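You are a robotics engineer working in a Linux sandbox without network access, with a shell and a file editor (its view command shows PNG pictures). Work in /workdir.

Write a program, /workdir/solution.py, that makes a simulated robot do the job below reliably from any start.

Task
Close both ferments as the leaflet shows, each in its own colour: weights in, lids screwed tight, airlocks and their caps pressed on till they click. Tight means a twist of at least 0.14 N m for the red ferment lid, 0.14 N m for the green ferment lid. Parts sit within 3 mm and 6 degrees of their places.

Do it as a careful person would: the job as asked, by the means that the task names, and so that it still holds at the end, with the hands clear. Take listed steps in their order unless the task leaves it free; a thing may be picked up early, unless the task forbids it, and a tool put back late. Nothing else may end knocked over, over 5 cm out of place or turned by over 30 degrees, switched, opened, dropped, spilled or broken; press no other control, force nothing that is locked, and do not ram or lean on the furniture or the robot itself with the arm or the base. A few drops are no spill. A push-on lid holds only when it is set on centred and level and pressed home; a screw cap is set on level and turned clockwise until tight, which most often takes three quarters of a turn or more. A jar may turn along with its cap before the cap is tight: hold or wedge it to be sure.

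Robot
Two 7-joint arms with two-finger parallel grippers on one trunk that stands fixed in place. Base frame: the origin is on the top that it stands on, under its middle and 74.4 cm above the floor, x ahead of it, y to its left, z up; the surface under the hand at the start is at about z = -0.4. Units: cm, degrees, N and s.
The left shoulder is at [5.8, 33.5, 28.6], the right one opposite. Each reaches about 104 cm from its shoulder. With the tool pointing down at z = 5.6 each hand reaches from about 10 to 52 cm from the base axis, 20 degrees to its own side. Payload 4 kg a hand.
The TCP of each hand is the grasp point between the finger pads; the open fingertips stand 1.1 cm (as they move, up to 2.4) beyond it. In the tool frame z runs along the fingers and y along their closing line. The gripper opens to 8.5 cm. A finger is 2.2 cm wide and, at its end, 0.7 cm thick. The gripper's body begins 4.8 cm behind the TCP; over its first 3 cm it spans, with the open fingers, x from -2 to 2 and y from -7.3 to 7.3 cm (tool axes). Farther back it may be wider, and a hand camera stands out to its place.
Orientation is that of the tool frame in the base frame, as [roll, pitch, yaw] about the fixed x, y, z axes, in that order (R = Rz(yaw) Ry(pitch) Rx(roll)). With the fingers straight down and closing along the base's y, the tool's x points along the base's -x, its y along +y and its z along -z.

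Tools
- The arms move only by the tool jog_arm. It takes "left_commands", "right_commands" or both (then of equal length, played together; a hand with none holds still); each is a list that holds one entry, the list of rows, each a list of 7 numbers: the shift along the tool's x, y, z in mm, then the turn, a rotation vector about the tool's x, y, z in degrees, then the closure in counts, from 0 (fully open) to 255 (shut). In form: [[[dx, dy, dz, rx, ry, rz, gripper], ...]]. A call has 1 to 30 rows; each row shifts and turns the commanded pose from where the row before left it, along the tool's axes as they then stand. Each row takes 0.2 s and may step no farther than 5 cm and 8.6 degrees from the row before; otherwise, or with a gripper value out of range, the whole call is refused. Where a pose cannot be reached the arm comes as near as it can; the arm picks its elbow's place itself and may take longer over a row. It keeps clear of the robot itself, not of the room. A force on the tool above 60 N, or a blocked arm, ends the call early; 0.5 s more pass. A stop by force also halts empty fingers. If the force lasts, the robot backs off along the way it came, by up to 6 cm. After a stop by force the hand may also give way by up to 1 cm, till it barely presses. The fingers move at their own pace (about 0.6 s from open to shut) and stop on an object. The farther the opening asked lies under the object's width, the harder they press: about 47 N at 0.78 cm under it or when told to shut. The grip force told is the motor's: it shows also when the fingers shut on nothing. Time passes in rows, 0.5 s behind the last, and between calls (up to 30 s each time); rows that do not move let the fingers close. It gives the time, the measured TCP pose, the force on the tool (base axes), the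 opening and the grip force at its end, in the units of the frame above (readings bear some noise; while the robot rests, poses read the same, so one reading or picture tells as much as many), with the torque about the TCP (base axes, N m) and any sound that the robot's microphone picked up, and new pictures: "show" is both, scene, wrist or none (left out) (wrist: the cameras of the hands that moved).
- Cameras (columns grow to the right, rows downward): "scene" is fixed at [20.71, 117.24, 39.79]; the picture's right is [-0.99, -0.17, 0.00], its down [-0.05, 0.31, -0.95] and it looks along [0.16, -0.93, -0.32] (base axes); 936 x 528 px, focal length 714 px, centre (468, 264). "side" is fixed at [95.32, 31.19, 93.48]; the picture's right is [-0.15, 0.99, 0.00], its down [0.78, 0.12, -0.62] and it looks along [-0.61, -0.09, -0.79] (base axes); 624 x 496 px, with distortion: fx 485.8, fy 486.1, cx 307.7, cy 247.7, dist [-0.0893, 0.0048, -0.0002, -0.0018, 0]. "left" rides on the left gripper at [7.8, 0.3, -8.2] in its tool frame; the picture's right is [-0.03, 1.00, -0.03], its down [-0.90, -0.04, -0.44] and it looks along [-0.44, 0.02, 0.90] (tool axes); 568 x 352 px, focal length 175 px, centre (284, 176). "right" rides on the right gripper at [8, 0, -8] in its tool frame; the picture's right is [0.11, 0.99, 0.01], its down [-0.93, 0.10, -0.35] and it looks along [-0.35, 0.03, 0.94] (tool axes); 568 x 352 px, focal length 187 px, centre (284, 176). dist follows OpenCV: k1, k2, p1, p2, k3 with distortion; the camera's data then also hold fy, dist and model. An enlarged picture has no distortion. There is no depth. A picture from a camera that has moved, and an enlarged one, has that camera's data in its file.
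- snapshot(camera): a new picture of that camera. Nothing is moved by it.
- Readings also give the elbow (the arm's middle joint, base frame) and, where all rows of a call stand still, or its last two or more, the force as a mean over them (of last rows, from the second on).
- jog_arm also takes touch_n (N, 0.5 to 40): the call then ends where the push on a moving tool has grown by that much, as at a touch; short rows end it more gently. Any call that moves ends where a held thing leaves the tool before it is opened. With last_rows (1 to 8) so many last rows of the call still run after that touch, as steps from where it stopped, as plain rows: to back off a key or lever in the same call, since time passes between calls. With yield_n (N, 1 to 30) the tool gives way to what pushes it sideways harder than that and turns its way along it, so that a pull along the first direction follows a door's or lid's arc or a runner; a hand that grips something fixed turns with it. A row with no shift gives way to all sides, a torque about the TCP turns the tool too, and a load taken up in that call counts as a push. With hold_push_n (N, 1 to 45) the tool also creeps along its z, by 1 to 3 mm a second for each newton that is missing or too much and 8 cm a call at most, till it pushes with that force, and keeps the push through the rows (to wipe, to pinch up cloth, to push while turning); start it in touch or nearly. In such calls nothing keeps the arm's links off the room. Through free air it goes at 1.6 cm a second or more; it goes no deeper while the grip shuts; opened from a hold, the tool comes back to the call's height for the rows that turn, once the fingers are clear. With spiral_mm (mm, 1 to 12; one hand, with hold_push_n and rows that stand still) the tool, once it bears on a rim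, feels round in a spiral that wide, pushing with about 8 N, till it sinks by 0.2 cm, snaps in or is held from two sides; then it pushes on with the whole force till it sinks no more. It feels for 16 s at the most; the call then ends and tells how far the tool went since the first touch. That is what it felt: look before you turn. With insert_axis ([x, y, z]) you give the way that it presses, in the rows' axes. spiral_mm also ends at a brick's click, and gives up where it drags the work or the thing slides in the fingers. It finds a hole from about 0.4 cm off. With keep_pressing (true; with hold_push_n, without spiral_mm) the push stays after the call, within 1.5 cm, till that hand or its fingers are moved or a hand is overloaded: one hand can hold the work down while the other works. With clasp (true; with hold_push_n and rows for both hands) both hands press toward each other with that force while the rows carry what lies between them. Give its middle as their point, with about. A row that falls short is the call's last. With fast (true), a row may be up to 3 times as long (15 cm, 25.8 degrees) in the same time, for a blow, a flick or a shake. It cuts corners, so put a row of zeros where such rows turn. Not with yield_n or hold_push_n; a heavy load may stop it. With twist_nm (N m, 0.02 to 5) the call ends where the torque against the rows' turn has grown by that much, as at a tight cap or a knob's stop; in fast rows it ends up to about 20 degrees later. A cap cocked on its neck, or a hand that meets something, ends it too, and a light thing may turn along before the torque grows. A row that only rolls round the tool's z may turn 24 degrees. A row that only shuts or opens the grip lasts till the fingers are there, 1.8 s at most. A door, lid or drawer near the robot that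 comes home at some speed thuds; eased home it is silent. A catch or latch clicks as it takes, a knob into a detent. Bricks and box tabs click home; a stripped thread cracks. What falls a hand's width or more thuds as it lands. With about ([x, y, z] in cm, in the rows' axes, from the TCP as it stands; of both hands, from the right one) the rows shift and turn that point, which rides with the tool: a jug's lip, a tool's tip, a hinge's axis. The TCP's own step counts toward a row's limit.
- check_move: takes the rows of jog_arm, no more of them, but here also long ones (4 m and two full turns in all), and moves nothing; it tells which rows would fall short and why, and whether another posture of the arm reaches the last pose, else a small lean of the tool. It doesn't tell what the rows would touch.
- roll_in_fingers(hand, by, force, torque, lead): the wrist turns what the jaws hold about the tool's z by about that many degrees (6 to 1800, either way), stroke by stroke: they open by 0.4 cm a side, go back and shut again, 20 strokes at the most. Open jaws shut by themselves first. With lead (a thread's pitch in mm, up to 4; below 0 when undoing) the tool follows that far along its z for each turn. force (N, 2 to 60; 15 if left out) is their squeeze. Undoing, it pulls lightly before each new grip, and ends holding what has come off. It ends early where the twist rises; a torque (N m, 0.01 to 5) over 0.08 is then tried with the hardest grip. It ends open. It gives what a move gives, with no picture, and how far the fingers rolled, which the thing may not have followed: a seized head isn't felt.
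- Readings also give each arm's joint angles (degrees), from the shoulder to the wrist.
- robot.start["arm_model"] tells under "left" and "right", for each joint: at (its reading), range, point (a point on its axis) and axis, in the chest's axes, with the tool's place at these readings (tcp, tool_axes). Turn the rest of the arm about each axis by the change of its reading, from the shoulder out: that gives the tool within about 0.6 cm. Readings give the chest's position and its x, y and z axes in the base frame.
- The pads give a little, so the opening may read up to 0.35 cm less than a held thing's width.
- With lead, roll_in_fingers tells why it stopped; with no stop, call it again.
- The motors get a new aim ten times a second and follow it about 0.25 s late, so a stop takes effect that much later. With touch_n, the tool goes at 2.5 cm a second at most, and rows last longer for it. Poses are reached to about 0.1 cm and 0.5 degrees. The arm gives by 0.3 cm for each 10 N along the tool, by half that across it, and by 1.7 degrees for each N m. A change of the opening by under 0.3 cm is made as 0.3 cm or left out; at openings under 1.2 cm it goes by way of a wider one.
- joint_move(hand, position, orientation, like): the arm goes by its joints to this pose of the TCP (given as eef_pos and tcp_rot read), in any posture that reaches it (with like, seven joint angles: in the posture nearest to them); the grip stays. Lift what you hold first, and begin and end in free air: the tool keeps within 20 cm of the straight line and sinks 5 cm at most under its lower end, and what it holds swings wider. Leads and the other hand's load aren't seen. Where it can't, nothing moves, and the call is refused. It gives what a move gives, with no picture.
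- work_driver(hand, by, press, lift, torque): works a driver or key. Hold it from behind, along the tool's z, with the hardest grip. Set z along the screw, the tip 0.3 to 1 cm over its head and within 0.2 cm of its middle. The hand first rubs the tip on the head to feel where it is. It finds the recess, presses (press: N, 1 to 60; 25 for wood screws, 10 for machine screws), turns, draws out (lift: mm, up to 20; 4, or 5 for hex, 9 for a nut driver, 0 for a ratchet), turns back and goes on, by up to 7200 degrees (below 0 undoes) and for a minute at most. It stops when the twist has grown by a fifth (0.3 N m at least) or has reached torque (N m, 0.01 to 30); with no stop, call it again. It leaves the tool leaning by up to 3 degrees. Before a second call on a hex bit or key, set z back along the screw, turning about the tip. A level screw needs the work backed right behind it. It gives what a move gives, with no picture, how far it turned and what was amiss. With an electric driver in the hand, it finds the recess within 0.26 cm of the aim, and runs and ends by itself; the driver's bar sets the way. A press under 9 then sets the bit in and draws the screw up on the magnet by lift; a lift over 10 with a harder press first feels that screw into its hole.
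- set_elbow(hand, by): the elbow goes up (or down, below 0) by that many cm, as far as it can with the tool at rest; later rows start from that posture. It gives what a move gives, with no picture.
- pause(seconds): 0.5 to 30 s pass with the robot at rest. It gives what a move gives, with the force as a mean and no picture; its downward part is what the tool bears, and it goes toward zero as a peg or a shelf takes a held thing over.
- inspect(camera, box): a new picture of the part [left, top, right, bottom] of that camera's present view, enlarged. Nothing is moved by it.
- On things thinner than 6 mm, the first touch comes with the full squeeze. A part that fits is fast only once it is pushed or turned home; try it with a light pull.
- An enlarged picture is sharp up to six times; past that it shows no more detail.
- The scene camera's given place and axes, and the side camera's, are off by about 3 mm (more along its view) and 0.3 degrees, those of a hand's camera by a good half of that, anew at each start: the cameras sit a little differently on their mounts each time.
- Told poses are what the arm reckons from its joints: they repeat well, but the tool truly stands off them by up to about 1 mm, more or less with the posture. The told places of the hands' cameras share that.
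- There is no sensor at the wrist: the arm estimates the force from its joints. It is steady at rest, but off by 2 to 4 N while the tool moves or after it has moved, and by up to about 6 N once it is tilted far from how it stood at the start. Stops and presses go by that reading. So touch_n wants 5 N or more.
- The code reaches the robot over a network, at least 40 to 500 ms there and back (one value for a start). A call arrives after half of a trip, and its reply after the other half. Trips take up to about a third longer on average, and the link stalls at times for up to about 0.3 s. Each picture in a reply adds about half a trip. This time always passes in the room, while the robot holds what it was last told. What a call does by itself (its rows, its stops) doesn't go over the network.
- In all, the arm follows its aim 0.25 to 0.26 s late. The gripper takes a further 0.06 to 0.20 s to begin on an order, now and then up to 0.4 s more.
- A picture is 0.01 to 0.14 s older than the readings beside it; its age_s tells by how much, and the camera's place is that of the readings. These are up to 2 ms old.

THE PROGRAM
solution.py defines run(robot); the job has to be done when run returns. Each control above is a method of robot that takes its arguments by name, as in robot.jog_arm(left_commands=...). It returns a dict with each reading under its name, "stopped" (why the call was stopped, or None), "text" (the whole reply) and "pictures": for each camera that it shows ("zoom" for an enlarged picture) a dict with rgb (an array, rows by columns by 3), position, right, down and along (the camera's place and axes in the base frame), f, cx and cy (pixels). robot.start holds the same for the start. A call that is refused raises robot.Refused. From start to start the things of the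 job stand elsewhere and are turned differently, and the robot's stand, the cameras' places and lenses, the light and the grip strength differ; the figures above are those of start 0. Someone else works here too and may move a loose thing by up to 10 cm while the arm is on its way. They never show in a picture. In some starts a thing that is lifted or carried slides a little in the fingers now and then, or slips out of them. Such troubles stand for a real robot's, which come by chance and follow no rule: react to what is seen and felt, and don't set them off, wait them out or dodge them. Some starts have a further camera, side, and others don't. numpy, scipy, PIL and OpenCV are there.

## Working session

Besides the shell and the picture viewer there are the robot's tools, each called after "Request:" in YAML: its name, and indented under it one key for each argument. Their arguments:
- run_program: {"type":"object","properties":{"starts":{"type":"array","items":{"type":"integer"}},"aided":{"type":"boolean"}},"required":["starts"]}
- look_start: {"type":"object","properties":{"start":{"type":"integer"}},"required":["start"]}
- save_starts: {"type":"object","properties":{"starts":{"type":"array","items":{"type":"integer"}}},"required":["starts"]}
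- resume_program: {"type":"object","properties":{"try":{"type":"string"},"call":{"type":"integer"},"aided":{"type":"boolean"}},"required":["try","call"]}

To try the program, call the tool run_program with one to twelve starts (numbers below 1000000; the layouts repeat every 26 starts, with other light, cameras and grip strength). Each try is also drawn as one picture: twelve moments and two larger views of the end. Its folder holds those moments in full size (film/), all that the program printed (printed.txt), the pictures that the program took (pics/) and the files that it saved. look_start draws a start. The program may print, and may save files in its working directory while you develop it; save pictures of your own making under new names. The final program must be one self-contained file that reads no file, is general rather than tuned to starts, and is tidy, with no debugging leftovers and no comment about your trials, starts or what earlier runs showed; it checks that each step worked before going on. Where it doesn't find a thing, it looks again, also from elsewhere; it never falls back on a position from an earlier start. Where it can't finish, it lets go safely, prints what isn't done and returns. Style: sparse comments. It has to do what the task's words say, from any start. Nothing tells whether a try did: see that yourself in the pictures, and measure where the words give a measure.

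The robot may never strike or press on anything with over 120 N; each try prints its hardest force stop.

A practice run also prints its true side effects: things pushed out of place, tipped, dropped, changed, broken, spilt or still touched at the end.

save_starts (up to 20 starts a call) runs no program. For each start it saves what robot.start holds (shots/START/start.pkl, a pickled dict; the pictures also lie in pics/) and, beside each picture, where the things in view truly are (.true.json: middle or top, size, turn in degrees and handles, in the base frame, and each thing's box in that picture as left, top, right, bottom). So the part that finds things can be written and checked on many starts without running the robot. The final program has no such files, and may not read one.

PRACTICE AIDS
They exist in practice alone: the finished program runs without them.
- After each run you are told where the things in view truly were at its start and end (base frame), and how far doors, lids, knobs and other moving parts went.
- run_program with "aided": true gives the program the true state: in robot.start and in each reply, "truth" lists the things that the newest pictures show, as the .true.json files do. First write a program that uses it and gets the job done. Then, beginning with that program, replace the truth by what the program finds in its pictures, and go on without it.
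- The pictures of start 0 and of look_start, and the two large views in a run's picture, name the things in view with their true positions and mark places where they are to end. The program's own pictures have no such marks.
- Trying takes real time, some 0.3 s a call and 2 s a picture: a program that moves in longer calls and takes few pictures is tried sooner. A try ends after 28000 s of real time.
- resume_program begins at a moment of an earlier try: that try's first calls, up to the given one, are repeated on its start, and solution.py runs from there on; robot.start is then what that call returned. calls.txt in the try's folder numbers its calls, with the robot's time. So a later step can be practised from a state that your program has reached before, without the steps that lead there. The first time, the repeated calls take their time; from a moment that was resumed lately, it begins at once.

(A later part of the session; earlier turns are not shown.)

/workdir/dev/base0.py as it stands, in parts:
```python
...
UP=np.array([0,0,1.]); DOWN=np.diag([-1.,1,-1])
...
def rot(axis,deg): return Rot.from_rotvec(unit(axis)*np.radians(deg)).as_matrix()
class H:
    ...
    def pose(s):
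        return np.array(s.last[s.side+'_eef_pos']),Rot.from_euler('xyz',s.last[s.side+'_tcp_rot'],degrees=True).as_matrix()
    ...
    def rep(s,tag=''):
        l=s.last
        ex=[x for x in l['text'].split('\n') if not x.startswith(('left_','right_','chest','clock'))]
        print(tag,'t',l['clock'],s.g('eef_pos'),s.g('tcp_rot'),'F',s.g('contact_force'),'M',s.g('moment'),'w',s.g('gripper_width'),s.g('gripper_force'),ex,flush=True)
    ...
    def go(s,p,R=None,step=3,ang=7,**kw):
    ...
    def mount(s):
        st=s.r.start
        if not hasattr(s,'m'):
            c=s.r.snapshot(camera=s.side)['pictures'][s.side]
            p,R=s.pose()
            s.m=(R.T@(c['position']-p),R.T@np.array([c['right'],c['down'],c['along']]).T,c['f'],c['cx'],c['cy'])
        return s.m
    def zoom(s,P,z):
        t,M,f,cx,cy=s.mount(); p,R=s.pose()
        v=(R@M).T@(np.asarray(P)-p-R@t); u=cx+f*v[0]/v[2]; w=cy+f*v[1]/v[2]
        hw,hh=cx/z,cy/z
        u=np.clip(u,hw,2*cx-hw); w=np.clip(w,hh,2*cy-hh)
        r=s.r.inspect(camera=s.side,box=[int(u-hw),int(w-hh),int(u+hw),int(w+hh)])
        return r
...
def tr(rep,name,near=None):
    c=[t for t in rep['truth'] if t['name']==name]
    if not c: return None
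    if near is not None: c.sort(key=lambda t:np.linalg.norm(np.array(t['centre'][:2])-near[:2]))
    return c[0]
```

Request:
run_program:
  starts: [7]
  aided: true

```text
start 7: the program ran to its end; ended at 37 s after 31 calls; force stops 0; side effects: none; picture: runs/004_start7/film.png
truly, at the start (base frame, cm): ferment stand middle [31.1, -8.4, 0.7], turned -107.0 degrees; chilli jar middle [41.7, 28.1, 4.4], turned 101.0 degrees; pickle weight middle [27.3, 21.8, 1.7], turned -131.0 degrees; airlock bell middle [28.1, 43.0, 2.2], turned 159.0 degrees; gherkin jar middle [43.2, -44.8, 6.0], turned -86.0 degrees; pickle weight middle [34.2, -46.6, 1.7], turned -80.0 degrees; airlock bell middle [34.6, -26.1, 2.2], turned 1.0 degrees; red ferment lid middle [20.4, 32.7, 1.3], turned -78.0 degrees; red airlock middle [27.1, 37.3, 1.9], turned -58.0 degrees; red airlock cap middle [30.4, -28.0, 0.9], turned 160.0 degrees; green ferment lid middle [32.7, -37.7, 1.3], turned -80.0 degrees; green airlock middle [41.8, -36.2, 4.5], turned -80.0 degrees; green airlock cap middle [18.3, 43.6, 0.9], turned -50.0 degrees; ferment leaflet middle [51.7, 40.0, 12.3], turned -75.0 degrees; blue t-shirt middle [63.1, -34.1, 2.4], its own corners (two of the hem, then the upper outer ends) [[72.9, -34.2, -0.7], [65.5, -33.8, -0.8], [57.1, -36.5, -0.8], [70.5, -40.6, -0.8]], the middle of its top edge [61.3, -37.9, -0.5], 20% lying open; chilli board middle [24.9, 33.2, 0.3], turned -78.0 degrees
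truly, at the end (base frame, cm): ferment stand middle [31.1, -8.4, 0.7], turned -107.0 degrees; chilli jar middle [41.7, 28.1, 4.4], turned 101.0 degrees; pickle weight middle [27.3, 21.8, 1.7], turned -131.0 degrees; airlock bell middle [28.1, 43.0, 2.2], turned 159.0 degrees; gherkin jar middle [43.2, -44.8, 6.0], turned -86.0 degrees; pickle weight middle [34.2, -46.6, 1.7], turned -80.0 degrees; airlock bell middle [34.6, -26.1, 2.2], turned 1.0 degrees; red ferment lid middle [20.4, 32.7, 1.3], turned -78.0 degrees; red airlock middle [27.1, 37.3, 1.9], turned -58.0 degrees; red airlock cap middle [30.4, -28.0, 0.9], turned 160.0 degrees; green ferment lid middle [32.7, -37.7, 1.3], turned -80.0 degrees; green airlock middle [41.8, -36.2, 4.5], turned -80.0 degrees; green airlock cap middle [18.3, 43.6, 0.9], turned -50.0 degrees; ferment leaflet middle [51.7, 40.0, 12.3], turned -75.0 degrees; gherkin board middle [37.2, -37.5, 0.3], turned -80.0 degrees; chilli board middle [24.9, 33.2, 0.3], turned -78.0 degrees
rees about the base axes)', 'right hand would fall short': 'row 1 (row 1: joint 4 at its end (1 is at the shoulder); short by 12.7 cm and 0.0 degrees; no clear posture reaches the last pose from here; it does with the tool turned by [0.0, 30.0, 0.0] degrees about the base axes)', 'truth': [{'name': 'ferment stand', 'centre': [31.1, -8.4, 0.7], 'size': [22.4, 11.0, 3.3], 'yaw': -107.0, 'tilt': 0, 'foot_top_z': [-0.9, 2.4]}, {'name': 'chilli jar', 'centre': [41.7, 28.1, 4.4], 'size': [6.0, 6.0, 11.5], 'yaw': 101.0, 'tilt': 59, 'foot_top_z': [-1.3, 10.0]}, {'name': 'pickle weight', 'centre': [27.3, 21.8, 1.7], 'size': [4.3, 4.3, 2.8], 'yaw': -131.0, 'tilt': 0, 'foot_top_z': [0.3, 3.1]}, {'name': 'airlock bell', 'centre': [28.1, 43.0, 2.2], 'size': [2.1, 2.1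, 3.8], 'yaw': 159.0, 'tilt': 0, 'foot_top_z': [0.3, 4.1]}, {'name': 'gherkin jar', 'centre': [43.2, -44.8, 6.0], 'size': [6.0, 6.0, 11.5], 'yaw': -86.0, 'tilt': 0, 'foot_top_z': [0.3, 11.8]}, {'name': 'pickle weight', 'centre': [34.2, -46.6, 1.7], 'size': [4.3, 4.3, 2.8], 'yaw': -80.0, 'tilt': 0, 'foot_top_z': [0.3, 3.1]}, {'name': 'airlock bell', 'centre': [34.6, -26.1, 2.2], 'size': [2.1, 2.1, 3.8], 'yaw': 1.0, 'tilt': 0, 'foot_top_z': [0.3, 4.1]}, {'name': 'red ferment lid', 'centre': [20.4, 32.7, 1.3], 'size': [6.1, 6.1, 2.0], 'yaw': -78.0, 'tilt': 0, 'foot_top_z': [0.3, 2.3]}, {'name': 'red airlock', 'centre': [27.1, 37.3, 1.9], 'size': [3.2, 3.2, 8.5], 'yaw': -58.0, 'tilt': 90, 'foot_top_z': [0.3, 3.5]}, {'name': 'red airlock cap', 'centre': [30.4, -28.0, 0.9], 'size': [3.8, 3.8, 1.3], 'yaw': 160.0, 'tilt': 0, 'foot_top_z': [0.3, 1.6]}, {'name': 'green ferment lid', 'centre': [32.7, -37.7, 1.3], 'size': [6.1, 6.1, 2.0], 'yaw': -80.0, 'tilt': 0, 'foot_top_z': [0.3, 2.3]}, {'name': 'green airlock', 'centre': [41.8, -36.2, 4.5], 'size': [3.2, 3.2, 8.5], 'yaw': -80.0, 'tilt': 0, 'foot_top_z': [0.3, 8.8]}, {'name': 'green airlock cap', 'centre': [18.3, 43.6, 0.9], 'size': [3.8, 3.8, 1.3], 'yaw': -50.0, 'tilt': 0, 'foot_top_z': [0.3, 1.6]}, {'name': 'ferment leaflet', 'centre': [51.7, 40.0, 12.3], 'size': [42.0, 19.3, 26.5], 'yaw': -75.0, 'tilt': 0, 'foot_top_z': [-0.9, 25.6]}, {'name': 'gherkin board', 'centre': [37.2, -37.5, 0.3], 'size': [25.0, 18.0, 2.4], 'yaw': -80.0, 'tilt': 0, 'foot_top_z': [-0.9, 1.5]}, {'name': 'chilli board', 'centre': [24.9, 33.2, 0.3], 'size': [25.0, 18.0, 2.4], 'yaw': -78.0, 'tilt': 0, 'foot_top_z': [-0.9, 1.5]}], 'pictures': {}}
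real 28.369020700454712
real 35.32585525512695
```

```bash
cd /workdir; grep -v '^left_\|^chest' runs/004_start7/printed.txt | cut -c1-260; cat > mont.py <<'E'
import sys
from PIL import Image
out,cols,w=sys.argv[1],int(sys.argv[2]),int(sys.argv[3]); fs=sys.argv[4:]
ims=[]
for f in fs:
    crop=None
    if ':' in f: f,c=f.split(':'); crop=tuple(map(int,c.split(',')))
    im=Image.open(f).convert('RGB')
    if crop: im=im.crop(crop)
    ims.append(im.resize((w,int(im.height*w/im.width)),Image.LANCZOS))
h=max(i.height for i in ims)
W=Image.new('RGB',(cols*w,h*((len(ims)+cols-1)//cols)))
for i,im in enumerate(ims): W.paste(im,(i%cols*w,i//cols*h))
W.save(out)
E
ls runs/004_start7/pics/*.png | xargs -n1 basename | tr '\n' ' '; P=runs/004_start7/pics; python3 mont.py tmp/a.png 3 528 $(for i in 1 2 3 4 5 6; do echo $P/00${i}_zoom.png:204,0,732,528; done)
```

```text
/workdir/runs/004_start7 2 4.12.0
scene (528, 936, 3) 725.3
right (352, 568, 3) 180.3
left (352, 568, 3) 176.6
side (496, 624, 3) 609.5
(array([ 8.07772109,  0.57175697, -8.21411079]), array([[-0.03661951, -0.90538025, -0.42295775],
       [ 0.99773425, -0.00934228, -0.0664185 ],
       [ 0.056164  , -0.42442046,  0.90373958]]), 180.3, 284.0, 176.0)
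real 5.305370330810547
go t 4.2 [32.96, -20.0, 18.0] [-179.9, 0.3, 179.8] F [-0.1, -0.3, -0.6] M [0.05, -0.01, 0.03] w 8.53 0.1 ["right joints allow a turn about the tool's z of: [330.0, -110.0]"]
clock: 4.2
right_eef_pos: [32.96, -20.0, 18.0]
right_tcp_rot: [-179.9, 0.3, 179.8]
right_contact_force: [-0.1, -0.3, -0.6]
right_moment: [0.05, -0.01, 0.03]
right_gripper_width: 8.53
right_gripper_force: 0.1
right_joint angles: [-27.2, 21.2, -66.7, 121.9, 25.1, 52.1, 125.8]
right_elbow: [18.59, -40.5, 68.0]
right joints allow a turn about the tool's z of: [330.0, -110.0]
real 6.800360679626465
go t 7.8 [33.0, -20.03, 18.07] [-179.6, 0.1, 90.3] F [0.1, -0.6, -1.4] M [0.05, -0.07, 0.1] w 8.53 0.0 ["right joints allow a turn about the tool's z of: [240.0, -200.0]"]
[-10.5, 13.6, -42.3, 121.6, 11.9, 49.3, 51.5]
real 10.258788824081421
grip0 t 8.7 [33.0, -20.04, 18.06] [-179.6, 0.1, 90.5] F [0.1, -0.7, -1.3] M [0.06, -0.07, 0.1] w 8.53 0.0 ["right joints allow a turn about the tool's z of: [240.0, -200.0]"]
grip40 t 10.3 [33.0, -20.03, 18.06] [-179.6, 0.1, 90.0] F [0.0, -1.0, -1.3] M [0.12, -0.09, 0.1] w 7.24 0.0 ["right joints allow a turn about the tool's z of: [240.0, -200.0]"]
grip80 t 11.6 [33.0, -20.03, 18.05] [-179.6, 0.1, 90.0] F [-0.1, -1.0, -1.3] M [0.12, -0.1, 0.09] w 5.81 0.0 ["right joints allow a turn about the tool's z of: [240.0, -200.0]"]
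grip120 t 13.2 [33.0, -20.03, 18.05] [-179.6, 0.1, 90.0] F [-0.1, -1.1, -1.3] M [0.13, -0.11, 0.09] w 4.51 0.1 ["right joints allow a turn about the tool's z of: [240.0, -200.0]"]
grip160 t 14.3 [33.0, -20.04, 18.05] [-179.6, 0.1, 90.0] F [-0.1, -1.1, -1.3] M [0.13, -0.1, 0.09] w 3.21 0.0 ["right joints allow a turn about the tool's z of: [240.0, -200.0]"]
grip200 t 15.9 [33.0, -20.03, 18.05] [-179.6, 0.1, 90.0] F [-0.1, -1.0, -1.4] M [0.12, -0.1, 0.09] w 1.81 0.1 ["right joints allow a turn about the tool's z of: [240.0, -200.0]"]
grip230 t 17.0 [33.0, -20.04, 18.05] [-179.6, 0.1, 90.0] F [-0.1, -1.0, -1.3] M [0.12, -0.11, 0.09] w 0.84 0.1 ["right joints allow a turn about the tool's z of: [240.0, -200.0]"]
grip255 t 18.0 [33.0, -20.04, 18.05] [-179.6, 0.1, 90.0] F [-0.1, -1.0, -1.4] M [0.12, -0.1, 0.1] w 0.0 33.0 ["right joints allow a turn about the tool's z of: [240.0, -200.0]"]
real 22.34757351875305
jm t 25.8 [35.04, -40.0, 35.03] [179.9, -0.2, -179.9] F [-0.9, 0.2, -0.1] M [-0.12, -0.11, 0.03] w 8.48 0.1 []
clock: 25.8
right_eef_pos: [35.04, -40.0, 35.03]
right_tcp_rot: [179.9, -0.2, -179.9]
right_contact_force: [-0.9, 0.2, -0.1]
right_moment: [-0.12, -0.11, 0.03]
right_gripper_width: 8.48
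right_gripper_force: 0.1
right_joint angles: [97.7, -39.3, 62.7, 101.4, 34.4, 97.7, 143.9]
right_elbow: [10.39, -58.9, 61.48]
real 27.88890027999878
{'stopped': None, 'text': 'right hand would fall short: row 1 (row 1: joint 4 at its end (1 is at the shoulder); short by 12.7 cm and 0.0 degrees; no clear posture reaches the last pose from here; it does with the tool turned by [0.0, 30.0, 0.0] degrees about 
real 28.369020700454712
real 35.32585525512695
000_left.png 000_right.png 000_scene.png 000_side.png 001_right.png 002_zoom.png 003_zoom.png 004_zoom.png 005_zoom.png 006_zoom.png 007_zoom.png 008_zoom.png 010_zoom.png 014_zoom.png 015_right.png 018_zoom.png 019_right.png 023_zoom.png 024_right.png 028_zoom.png 030_right.png Traceback (most recent call last):
  File "/workdir/mont.py", line 8, in <module>
    im=Image.open(f).convert('RGB')
       ~~~~~~~~~~^^^
    fp = builtins.open(filename, "rb")
FileNotFoundError: [Errno 2] No such file or directory: 'runs/004_start7/pics/001_zoom.png'
```

View /workdir/tmp/a.png

```text
The path /workdir/tmp/a.png does not exist. Please provide a valid path.
```

```bash
cd /workdir; P=runs/004_start7/pics; python3 mont.py tmp/a.png 3 528 $(for i in 2 3 4 5 6 7; do echo $P/00${i}_zoom.png:204,0,732,528; done); python3 mont.py tmp/b.png 3 620 $P/010_zoom.png $P/014_zoom.png $P/028_zoom.png $P/015_right.png $P/024_right.png $P/030_right.png
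```

```text
(no output)
```

View /workdir/tmp/a.png

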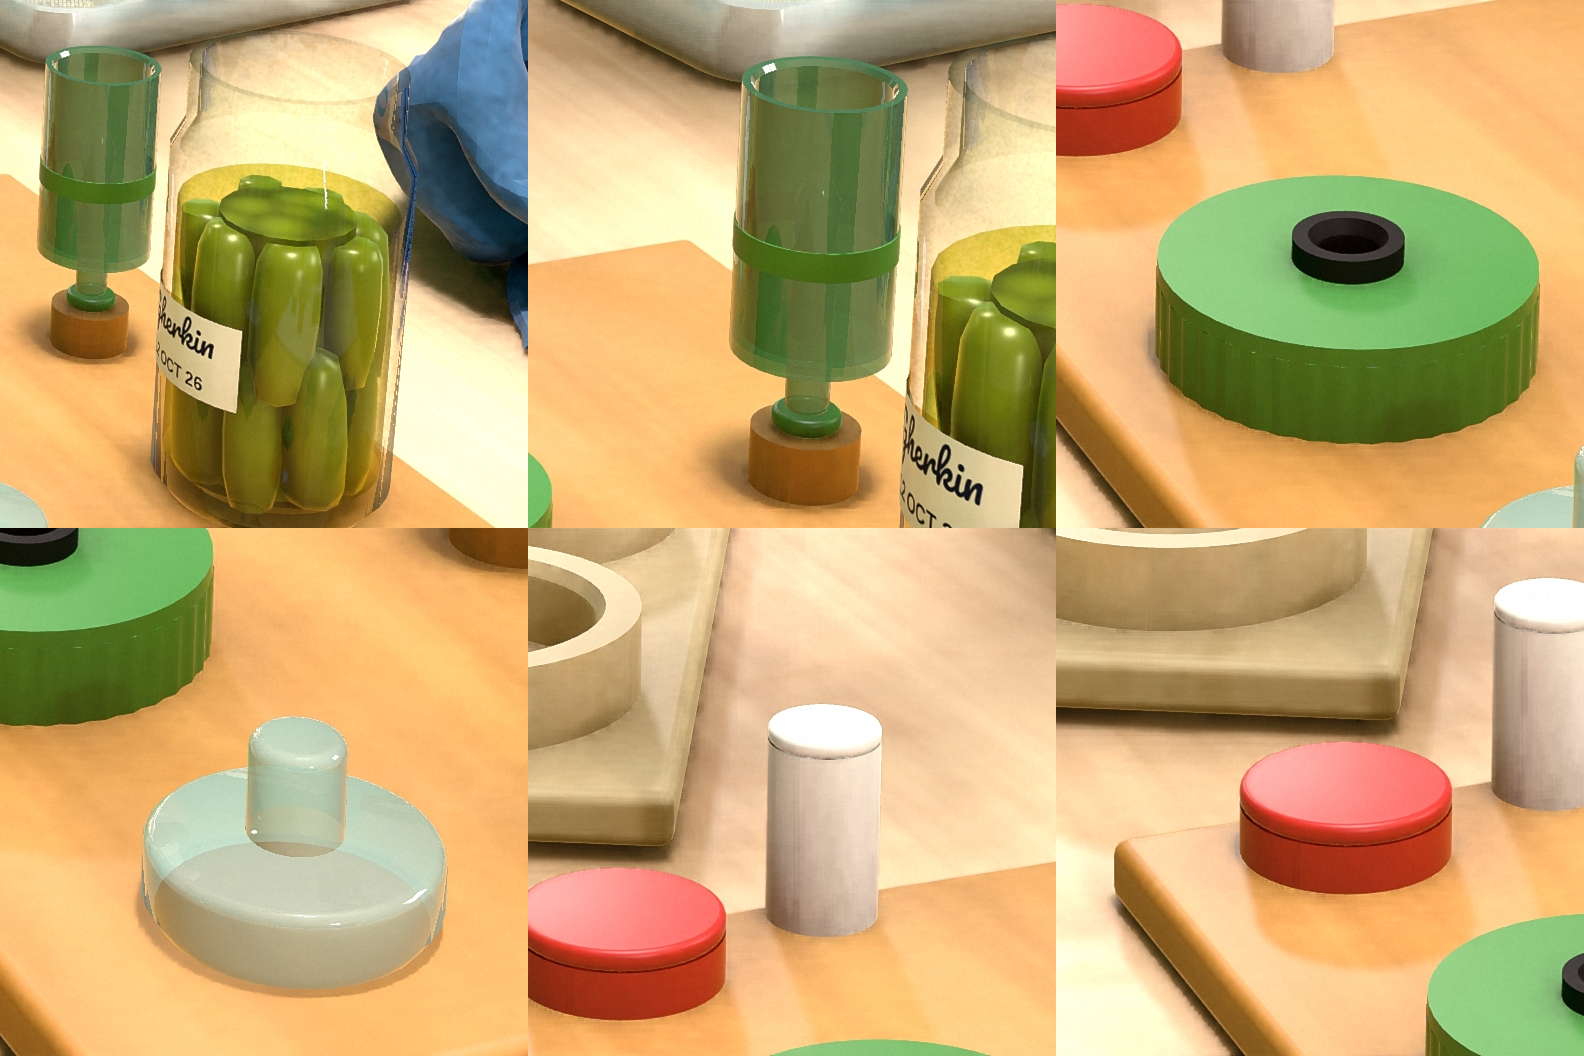

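View /workdir/tmp/b.png

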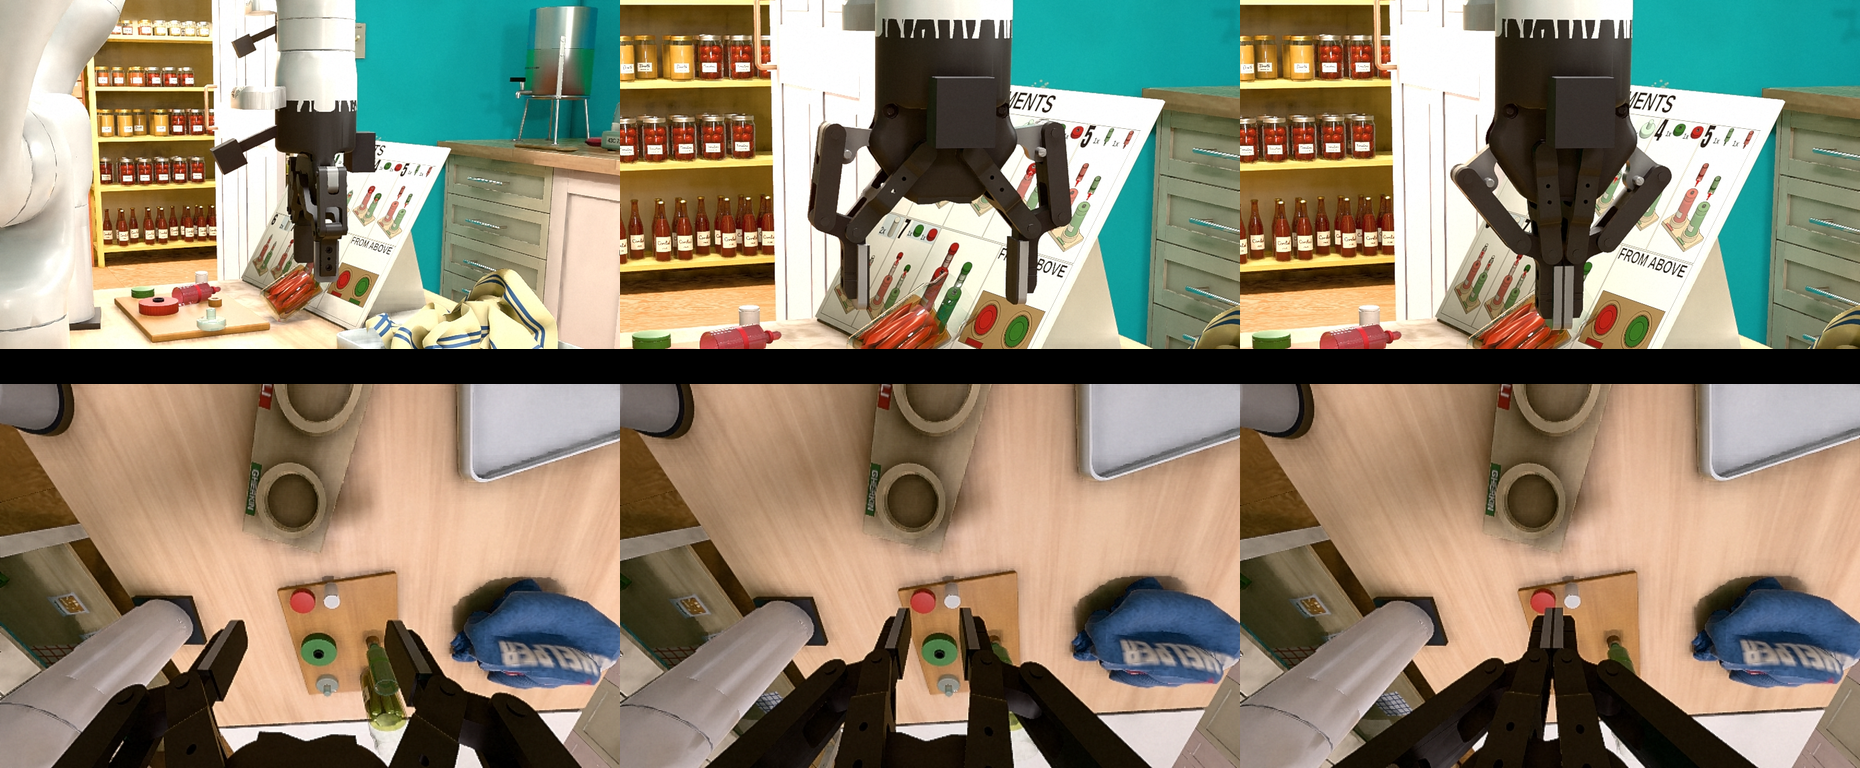

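```bash
cd /workdir; cat > dev/e2.py <<'E'
def run(robot):
    T0=time.time()
    st=robot.start
    h=H(robot,'right'); h.mount(); l=H(robot,'left'); l.mount()
    names=[('gherkin jar',2),('green airlock',3.5),('green ferment lid',4),('pickle weight',5),('airlock bell',5),('green airlock cap',5)]
    P={n:np.array(tr(st,n,np.array([30,-40]))['centre']) for n,z in names}
    c=np.mean(list(P.values()),0); S=np.array(tr(st,'ferment stand')['centre'])
    for yaw,d,z in [(0,8,16),(-90,12,16),(-180,8,20)]:
        R=rot(UP,yaw)@DOWN
        p=c+R[:,0]*d; p[2]=z
        h.go(p,R,step=4,ang=8); h.rep('go')
        for n,zz in names: h.zoom(P[n],zz)
    for yaw,d,z in [(-180,0,20),(-90,4,20),(0,-3,20)]:
        R=rot(UP,yaw)@DOWN
        p=S+R[:,0]*d; p[2]=z
        h.go(p,R,step=4,ang=8); h.rep('go')
        h.zoom(S,2)
    p,R=h.pose()
    for y in(-4.5,4.5): h.zoom(p+R@[0.5,y,-0.5],4)
    print('real',T0,time.time())
E
cat dev/base0.py dev/e2.py > solution.py
```

```text
(no output)
```

Request:
run_program:
  starts: [16,17,9,6]
  aided: true

```text
start 16: the program ran to its end; ended at 20 s after 31 calls; force stops 0; side effects: none; picture: runs/005_start16/film.png
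truly, at the start (base frame, cm): ferment stand middle [26.6, -11.5, 1.0], turned -62.0 degrees; chilli jar middle [30.0, 19.6, 6.3], turned 63.0 degrees; pickle weight middle [20.8, 17.7, 1.9], turned 5.0 degrees; airlock bell middle [29.3, 35.3, 2.4], turned -46.0 degrees; gherkin jar middle [40.7, -50.2, 6.3], turned -94.0 degrees; pickle weight middle [31.5, -50.8, 1.9], turned -88.0 degrees; airlock bell middle [41.9, -33.6, 2.4], turned 27.0 degrees; red ferment lid middle [18.9, 26.4, 1.5], turned 168.0 degrees; red airlock middle [32.9, 36.0, 2.1], turned -82.0 degrees; red airlock cap middle [21.3, 37.4, 1.2], turned -76.0 degrees; green ferment lid middle [31.3, -41.8, 1.5], turned -88.0 degrees; green airlock middle [40.5, -41.5, 4.8], turned -88.0 degrees; green airlock cap middle [32.2, -31.5, 1.2], turned 119.0 degrees; enamel tray middle [53.4, -7.3, 0.6], turned -62.0 degrees; butter muslin middle [53.6, -3.5, 2.5], its own corners [[41.0, -7.7, 3.4], [53.6, -12.1, -0.2], [59.8, -13.2, 1.4], [53.1, -3.0, 5.9]], 28% lying open; blue t-shirt middle [65.6, -41.0, 2.6], its own corners (two of the hem, then the upper outer ends) [[74.2, -39.1, -0.5], [67.1, -41.5, -0.6], [59.8, -31.9, -0.6], [72.2, -48.0, -0.6]], the middle of its top edge [56.6, -39.7, -0.4], 21% lying open
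truly, at the end (base frame, cm): ferment stand middle [26.6, -11.5, 1.0], turned -62.0 degrees; chilli jar middle [30.0, 19.6, 6.3], turned 63.0 degrees; pickle weight middle [20.8, 17.7, 1.9], turned 5.0 degrees; airlock bell middle [29.3, 35.3, 2.4], turned -46.0 degrees; gherkin jar middle [40.7, -50.2, 6.3], turned -94.0 degrees; pickle weight middle [31.5, -50.8, 1.9], turned -88.0 degrees; airlock bell middle [41.9, -33.6, 2.4], turned 27.0 degrees; red ferment lid middle [18.9, 26.4, 1.5], turned 168.0 degrees; red airlock middle [32.9, 36.0, 2.1], turned -82.0 degrees; red airlock cap middle [21.3, 37.4, 1.2], turned -76.0 degrees; green ferment lid middle [31.3, -41.8, 1.5], turned -88.0 degrees; green airlock middle [40.5, -41.5, 4.8], turned -88.0 degrees; green airlock cap middle [32.2, -31.5, 1.2], turned 119.0 degrees; butter muslin middle [53.6, -3.5, 2.5], its own corners [[41.0, -7.7, 3.4], [53.6, -12.1, -0.2], [59.8, -13.2, 1.4], [53.1, -3.0, 5.9]], 28% lying open; enamel tray middle [53.4, -7.3, 0.6], turned -62.0 degrees; ferment leaflet middle [53.7, 34.2, 12.6], turned -83.0 degrees
go t 2.6 [28.3, -41.49, 16.06] [179.8, 0.1, 180.0] F [-1.2, 0.8, -0.2] M [-0.08, -0.27, -0.04] w 8.51 0.0 ["right joints allow a turn about the tool's z of: [360.0, -80.0]"]
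go t 6.4 [36.39, -29.56, 15.95] [-179.9, 0.4, 89.7] F [0.1, 0.8, -0.6] M [-0.14, -0.09, -0.08] w 8.51 0.0 ["right joints allow a turn about the tool's z of: [270.0, -180.0]"]
go t 10.1 [44.43, -41.58, 19.87] [-179.8, 0.3, 0.3] F [-1.2, 2.5, 0.9] M [-0.34, -0.08, 0.05] w 8.51 0.0 ["right joints allow a turn about the tool's z of: [260.0, -230.0]"]
go t 13.6 [26.51, -11.55, 19.97] [179.9, -0.5, -0.1] F [-0.2, 1.3, -0.9] M [-0.29, -0.08, 0.02] w 8.51 0.1 ["right joints allow a turn about the tool's z of: [120.0, -310.0]"]
go t 16.7 [26.6, -7.53, 19.97] [-179.7, 0.0, 90.4] F [-2.4, 0.1, -0.3] M [-0.02, -0.47, -0.02] w 8.51 0.1 ["right joints allow a turn about the tool's z of: [210.0, -220.0]"]
go t 19.9 [29.66, -11.54, 19.96] [179.7, 0.1, -180.0] F [0.3, 0.7, -1.5] M [-0.29, 0.05, -0.01] w 8.51 0.0 ["right joints allow a turn about the tool's z of: [310.0, -120.0]"]
real 1799032546.1868422 1799032577.11097

start 17: the program ran to its end; ended at 25 s after 31 calls; force stops 0; side effects: none; picture: runs/005_start17/film.png
truly, at the start (base frame, cm): ferment stand middle [21.6, 1.8, 1.5], turned -63.0 degrees; chilli jar middle [43.1, 20.7, 2.8], turned 83.0 degrees; pickle weight middle [25.7, 23.9, 2.5], turned -115.0 degrees; airlock bell middle [27.4, 41.7, 3.0], turned 63.0 degrees; gherkin jar middle [24.6, -46.0, 6.8], turned -104.0 degrees; pickle weight middle [15.4, -45.1, 2.5], turned -98.0 degrees; airlock bell middle [29.1, -22.5, 0.9], turned 174.0 degrees; red ferment lid middle [27.3, 47.1, 1.8], turned -154.0 degrees; red airlock middle [20.9, 32.1, 2.7], turned -97.0 degrees; red airlock cap middle [39.9, 40.3, 1.4], turned 70.0 degrees; green ferment lid middle [16.6, -36.2, 2.1], turned -98.0 degrees; green airlock middle [24.2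, -27.4, 2.7], turned -111.0 degrees; green airlock cap middle [16.6, -26.3, 1.7], turned -126.0 degrees; ferment leaflet middle [59.4, 32.2, 13.1], turned -88.0 degrees; butter muslin middle [55.3, -1.4, 3.0], its own corners [[42.6, 2.4, 3.7], [50.3, -8.6, 0.3], [55.1, -13.0, 1.8], [55.2, -0.8, 6.4]], 28% lying open; chilli board middle [28.4, 33.0, 1.1], turned -102.0 degrees
truly, at the end (base frame, cm): ferment stand middle [21.6, 1.8, 1.5], turned -63.0 degrees; chilli jar middle [43.1, 20.7, 2.8], turned 83.0 degrees; pickle weight middle [25.7, 23.9, 2.5], turned -115.0 degrees; airlock bell middle [27.4, 41.7, 3.0], turned 63.0 degrees; gherkin jar middle [24.6, -46.0, 6.8], turned -104.0 degrees; pickle weight middle [15.4, -45.1, 2.5], turned -98.0 degrees; airlock bell middle [29.1, -22.5, 0.9], turned 174.0 degrees; red ferment lid middle [27.3, 47.1, 1.8], turned -154.0 degrees; red airlock middle [20.9, 32.1, 2.7], turned -97.0 degrees; red airlock cap middle [39.9, 40.3, 1.4], turned 70.0 degrees; green ferment lid middle [16.6, -36.2, 2.1], turned -98.0 degrees; green airlock middle [24.2, -27.4, 2.7], turned -111.0 degrees; green airlock cap middle [16.6, -26.3, 1.7], turned -126.0 degrees; ferment leaflet middle [59.4, 32.2, 13.1], turned -88.0 degrees; chilli board middle [28.4, 33.0, 1.1], turned -102.0 degrees; enamel tray middle [53.0, -4.5, 1.1], turned -96.0 degrees
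go t 3.2 [20.22, -28.09, 20.08] [179.8, 0.1, 179.8] F [-1.5, -0.6, -0.5] M [0.16, -0.22, -0.01] w 8.53 0.0 ["right hand out of reach, approached as far as the arm can: row 10 (row 10: the arm would meet the robot's body; short by 2.5 cm and 0.0 degrees)", "right joints allow a turn about the tool's z of: [310.0, -20.0]"]
go t 7.8 [21.1, -21.9, 15.94] [-179.9, 0.3, 90.4] F [-1.6, -2.2, 0.5] M [0.36, -0.28, 0.07] w 8.53 0.1 ["right joints allow a turn about the tool's z of: [230.0, -120.0]"]
go t 12.7 [29.03, -34.03, 20.03] [-179.6, -0.2, -0.2] F [-1.5, -0.2, -1.0] M [0.04, -0.28, 0.0] w 8.53 0.1 ["right joints allow a turn about the tool's z of: [180.0, -170.0]"]
go t 17.1 [21.51, 1.83, 19.87] [179.6, -0.2, -0.1] F [-0.7, -0.8, -0.9] M [0.14, -0.18, 0.03] w 8.53 0.0 ["right joints allow a turn about the tool's z of: [110.0, -310.0]"]
go t 20.4 [21.62, 5.86, 20.0] [-179.9, -0.2, 90.4] F [-0.6, -1.8, -1.3] M [0.29, -0.09, -0.02] w 8.53 0.1 ["right joints allow a turn about the tool's z of: [200.0, -220.0]"]
go t 23.8 [24.56, 1.72, 19.91] [-179.8, -0.2, 179.9] F [-1.5, -1.4, -2.3] M [0.21, -0.2, -0.02] w 8.53 0.0 ["right joints allow a turn about the tool's z of: [290.0, -130.0]"]
real 1799032578.3593512 1799032611.5454857

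start 9: the program ran to its end; ended at 22 s after 31 calls; force stops 0; side effects: none; picture: runs/005_start9/film.png
truly, at the start (base frame, cm): ferment stand middle [23.1, -9.9, 1.0], turned -65.0 degrees; chilli jar middle [21.4, 17.1, 6.3], turned -2.0 degrees; pickle weight middle [31.1, 35.9, 2.0], turned 109.0 degrees; airlock bell middle [39.8, 32.6, 0.4], turned -88.0 degrees; gherkin jar middle [39.1, -53.4, 6.3], turned -88.0 degrees; pickle weight middle [30.0, -55.0, 2.0], turned -82.0 degrees; airlock bell middle [30.0, -35.1, 2.5], turned -111.0 degrees; red ferment lid middle [23.2, 27.6, 1.6], turned -89.0 degrees; red airlock middle [33.8, 21.9, 2.2], turned -112.0 degrees; red airlock cap middle [24.2, 35.5, 1.2], turned -78.0 degrees; green ferment lid middle [28.7, -46.1, 1.6], turned -82.0 degrees; green airlock middle [48.4, -29.7, 1.0], turned -135.0 degrees; green airlock cap middle [23.5, -36.9, 1.2], turned -131.0 degrees; butter muslin middle [53.0, -7.0, 2.5], its own corners [[39.9, -8.9, 3.3], [51.5, -15.6, -0.2], [57.6, -17.6, 1.4], [52.7, -6.5, 5.9]], 28% lying open; ferment leaflet middle [59.1, 30.1, 12.6], turned -81.0 degrees; enamel tray middle [52.2, -10.7, 0.6], turned -71.0 degrees
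truly, at the end (base frame, cm): ferment stand middle [23.1, -9.9, 1.0], turned -65.0 degrees; chilli jar middle [21.4, 17.1, 6.3], turned -2.0 degrees; pickle weight middle [31.1, 35.9, 2.0], turned 109.0 degrees; airlock bell middle [39.8, 32.6, 0.4], turned -88.0 degrees; gherkin jar middle [39.1, -53.4, 6.3], turned -88.0 degrees; pickle weight middle [30.0, -55.0, 2.0], turned -82.0 degrees; airlock bell middle [30.0, -35.1, 2.5], turned -111.0 degrees; red ferment lid middle [23.2, 27.6, 1.6], turned -89.0 degrees; red airlock middle [33.8, 21.9, 2.2], turned -112.0 degrees; red airlock cap middle [24.2, 35.5, 1.2], turned -78.0 degrees; green ferment lid middle [28.7, -46.1, 1.6], turned -82.0 degrees; green airlock middle [48.4, -29.7, 1.0], turned -135.0 degrees; green airlock cap middle [23.5, -36.9, 1.2], turned -131.0 degrees; butter muslin middle [53.0, -7.0, 2.5], its own corners [[39.9, -8.9, 3.3], [51.5, -15.6, -0.2], [57.6, -17.6, 1.4], [52.7, -6.5, 5.9]], 28% lying open; ferment leaflet middle [59.1, 30.1, 12.6], turned -81.0 degrees; enamel tray middle [52.2, -10.7, 0.6], turned -71.0 degrees
go t 2.5 [25.27, -42.66, 15.96] [179.8, 0.1, -180.0] F [-0.7, 1.4, -0.4] M [-0.01, -0.07, -0.1] w 8.53 0.1 ["right joints allow a turn about the tool's z of: [360.0, -80.0]"]
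go t 6.4 [33.34, -30.75, 16.01] [179.9, 0.1, 89.8] F [-0.6, 1.2, -0.4] M [-0.13, -0.15, 0.01] w 8.53 0.0 ["right joints allow a turn about the tool's z of: [260.0, -180.0]"]
go t 10.2 [41.32, -42.61, 19.94] [-179.8, 0.1, -0.1] F [-0.9, 1.3, 0.0] M [-0.14, -0.1, 0.01] w 8.53 0.0 ["right joints allow a turn about the tool's z of: [200.0, -230.0]"]
go t 14.3 [22.99, -10.08, 19.81] [179.7, -0.1, 0.1] F [0.8, 0.3, 0.8] M [0.04, 0.16, -0.02] w 8.53 0.1 ["right joints allow a turn about the tool's z of: [120.0, -320.0]"]
go t 17.4 [23.07, -5.81, 20.09] [-179.8, 0.1, 90.4] F [0.6, 0.5, -0.3] M [0.01, -0.17, -0.13] w 8.53 0.0 ["right joints allow a turn about the tool's z of: [200.0, -230.0]"]
go t 21.3 [26.1, -9.96, 19.92] [179.9, 0.1, 179.8] F [0.0, 0.8, -1.1] M [-0.14, 0.08, -0.06] w 8.53 0.1 ["right joints allow a turn about the tool's z of: [300.0, -130.0]"]
real 1799032559.2446482 1799032592.4345374

start 6: the program ran to its end; ended at 30 s after 31 calls; force stops 0; side effects: none; picture: runs/005_start6/film.png
truly, at the start (base frame, cm): ferment stand middle [23.6, -11.6, 0.9], turned -124.0 degrees; chilli jar middle [36.3, 18.6, 6.2], turned 89.0 degrees; pickle weight middle [26.3, 14.7, 1.9], turned -134.0 degrees; airlock bell middle [28.5, 35.7, 2.4], turned 94.0 degrees; gherkin jar middle [35.7, -52.7, 6.2], turned -95.0 degrees; pickle weight middle [26.5, -53.2, 1.9], turned -89.0 degrees; airlock bell middle [23.4, -35.4, 2.4], turned 147.0 degrees; red ferment lid middle [21.6, 22.7, 1.5], turned 92.0 degrees; red airlock middle [30.0, 22.4, 2.1], turned 0.0 degrees; red airlock cap middle [22.4, 34.0, 1.1], turned -77.0 degrees; green ferment lid middle [26.3, -44.2, 1.5], turned -89.0 degrees; green airlock middle [45.8, -42.4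, 0.9], turned 141.0 degrees; green airlock cap middle [30.2, -33.7, 1.1], turned 84.0 degrees; ferment leaflet middle [58.0, 29.1, 12.5], turned -99.0 degrees; butter muslin middle [60.4, -10.2, 2.5], its own corners [[47.3, -8.2, 3.2], [56.5, -17.9, -0.3], [61.5, -21.6, 1.3], [60.2, -9.6, 5.8]], 28% lying open; enamel tray middle [58.5, -13.6, 0.5], turned -88.0 degrees
truly, at the end (base frame, cm): ferment stand middle [23.6, -11.6, 0.9], turned -124.0 degrees; chilli jar middle [36.3, 18.6, 6.2], turned 89.0 degrees; pickle weight middle [26.3, 14.7, 1.9], turned -134.0 degrees; airlock bell middle [28.5, 35.7, 2.4], turned 94.0 degrees; gherkin jar middle [35.7, -52.7, 6.2], turned -95.0 degrees; pickle weight middle [26.5, -53.2, 1.9], turned -89.0 degrees; airlock bell middle [23.4, -35.4, 2.4], turned 147.0 degrees; red ferment lid middle [21.6, 22.7, 1.5], turned 92.0 degrees; red airlock middle [30.0, 22.4, 2.1], turned 0.0 degrees; red airlock cap middle [22.4, 34.0, 1.1], turned -77.0 degrees; green ferment lid middle [26.3, -44.2, 1.5], turned -89.0 degrees; green airlock middle [45.8, -42.4, 0.9], turned 141.0 degrees; green airlock cap middle [30.2, -33.7, 1.1], turned 84.0 degrees; ferment leaflet middle [58.0, 29.1, 12.5], turned -99.0 degrees; enamel tray middle [58.5, -13.6, 0.5], turned -88.0 degrees; butter muslin middle [60.4, -10.2, 2.5], its own corners [[47.3, -8.2, 3.2], [56.5, -17.9, -0.3], [61.5, -21.6, 1.3], [60.2, -9.6, 5.8]], 28% lying open
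go t 3.5 [23.22, -43.57, 16.01] [179.9, 0.2, -180.0] F [1.6, -1.0, -0.6] M [0.23, 0.37, 0.01] w 8.53 0.2 ["right joints allow a turn about the tool's z of: [360.0, -70.0]"]
go t 9.3 [31.42, -31.67, 16.06] [-179.7, 0.3, 89.9] F [-1.6, -1.5, -0.7] M [0.2, -0.18, 0.02] w 8.53 0.1 ["right joints allow a turn about the tool's z of: [260.0, -190.0]"]
go t 15.1 [39.4, -43.58, 19.93] [-179.7, 0.3, -0.1] F [1.2, 0.0, -0.7] M [0.04, 0.25, -0.07] w 8.53 0.0 ["right joints allow a turn about the tool's z of: [200.0, -230.0]"]
go t 21.0 [23.46, -11.73, 19.85] [-180.0, -0.4, -0.1] F [3.3, -1.2, 0.6] M [0.28, 0.5, 0.01] w 8.53 0.1 ["right joints allow a turn about the tool's z of: [120.0, -320.0]"]
go t 24.6 [23.55, -7.57, 20.01] [179.9, 0.1, 90.5] F [0.6, 0.0, 0.5] M [-0.01, 0.15, 0.07] w 8.53 0.0 ["right joints allow a turn about the tool's z of: [200.0, -230.0]"]
go t 28.4 [26.64, -11.64, 19.96] [179.7, -0.2, 179.7] F [0.3, 0.6, -0.6] M [-0.07, 0.14, 0.02] w 8.53 0.1 ["right joints allow a turn about the tool's z of: [300.0, -130.0]"]
real 1799032545.1602774 1799032581.9940484
```

```bash
cd /workdir; grep -h real runs/00[5-9]*/printed.txt; ls runs
```

```text
real 1799032546.1868422 1799032577.11097
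real 1799032578.3593512 1799032611.5454857
real 1799032545.1602774 1799032581.9940484
real 1799032559.2446482 1799032592.4345374
002_start0
004_start7
005_start16
005_start17
005_start6
005_start9
```

```bash
cd /workdir; python3 mont.py tmp/a.png 6 320 $(for s in 16 17 9 6; do ls runs/005_start$s/pics/*zoom.png | head -6 | sed 's/$/:108,0,460,352/'; done); python3 mont.py tmp/b.png 3 568 $(for s in 16 17 6; do ls runs/005_start$s/pics/*zoom.png | tail -3; done)
```

```text
(no output)
```

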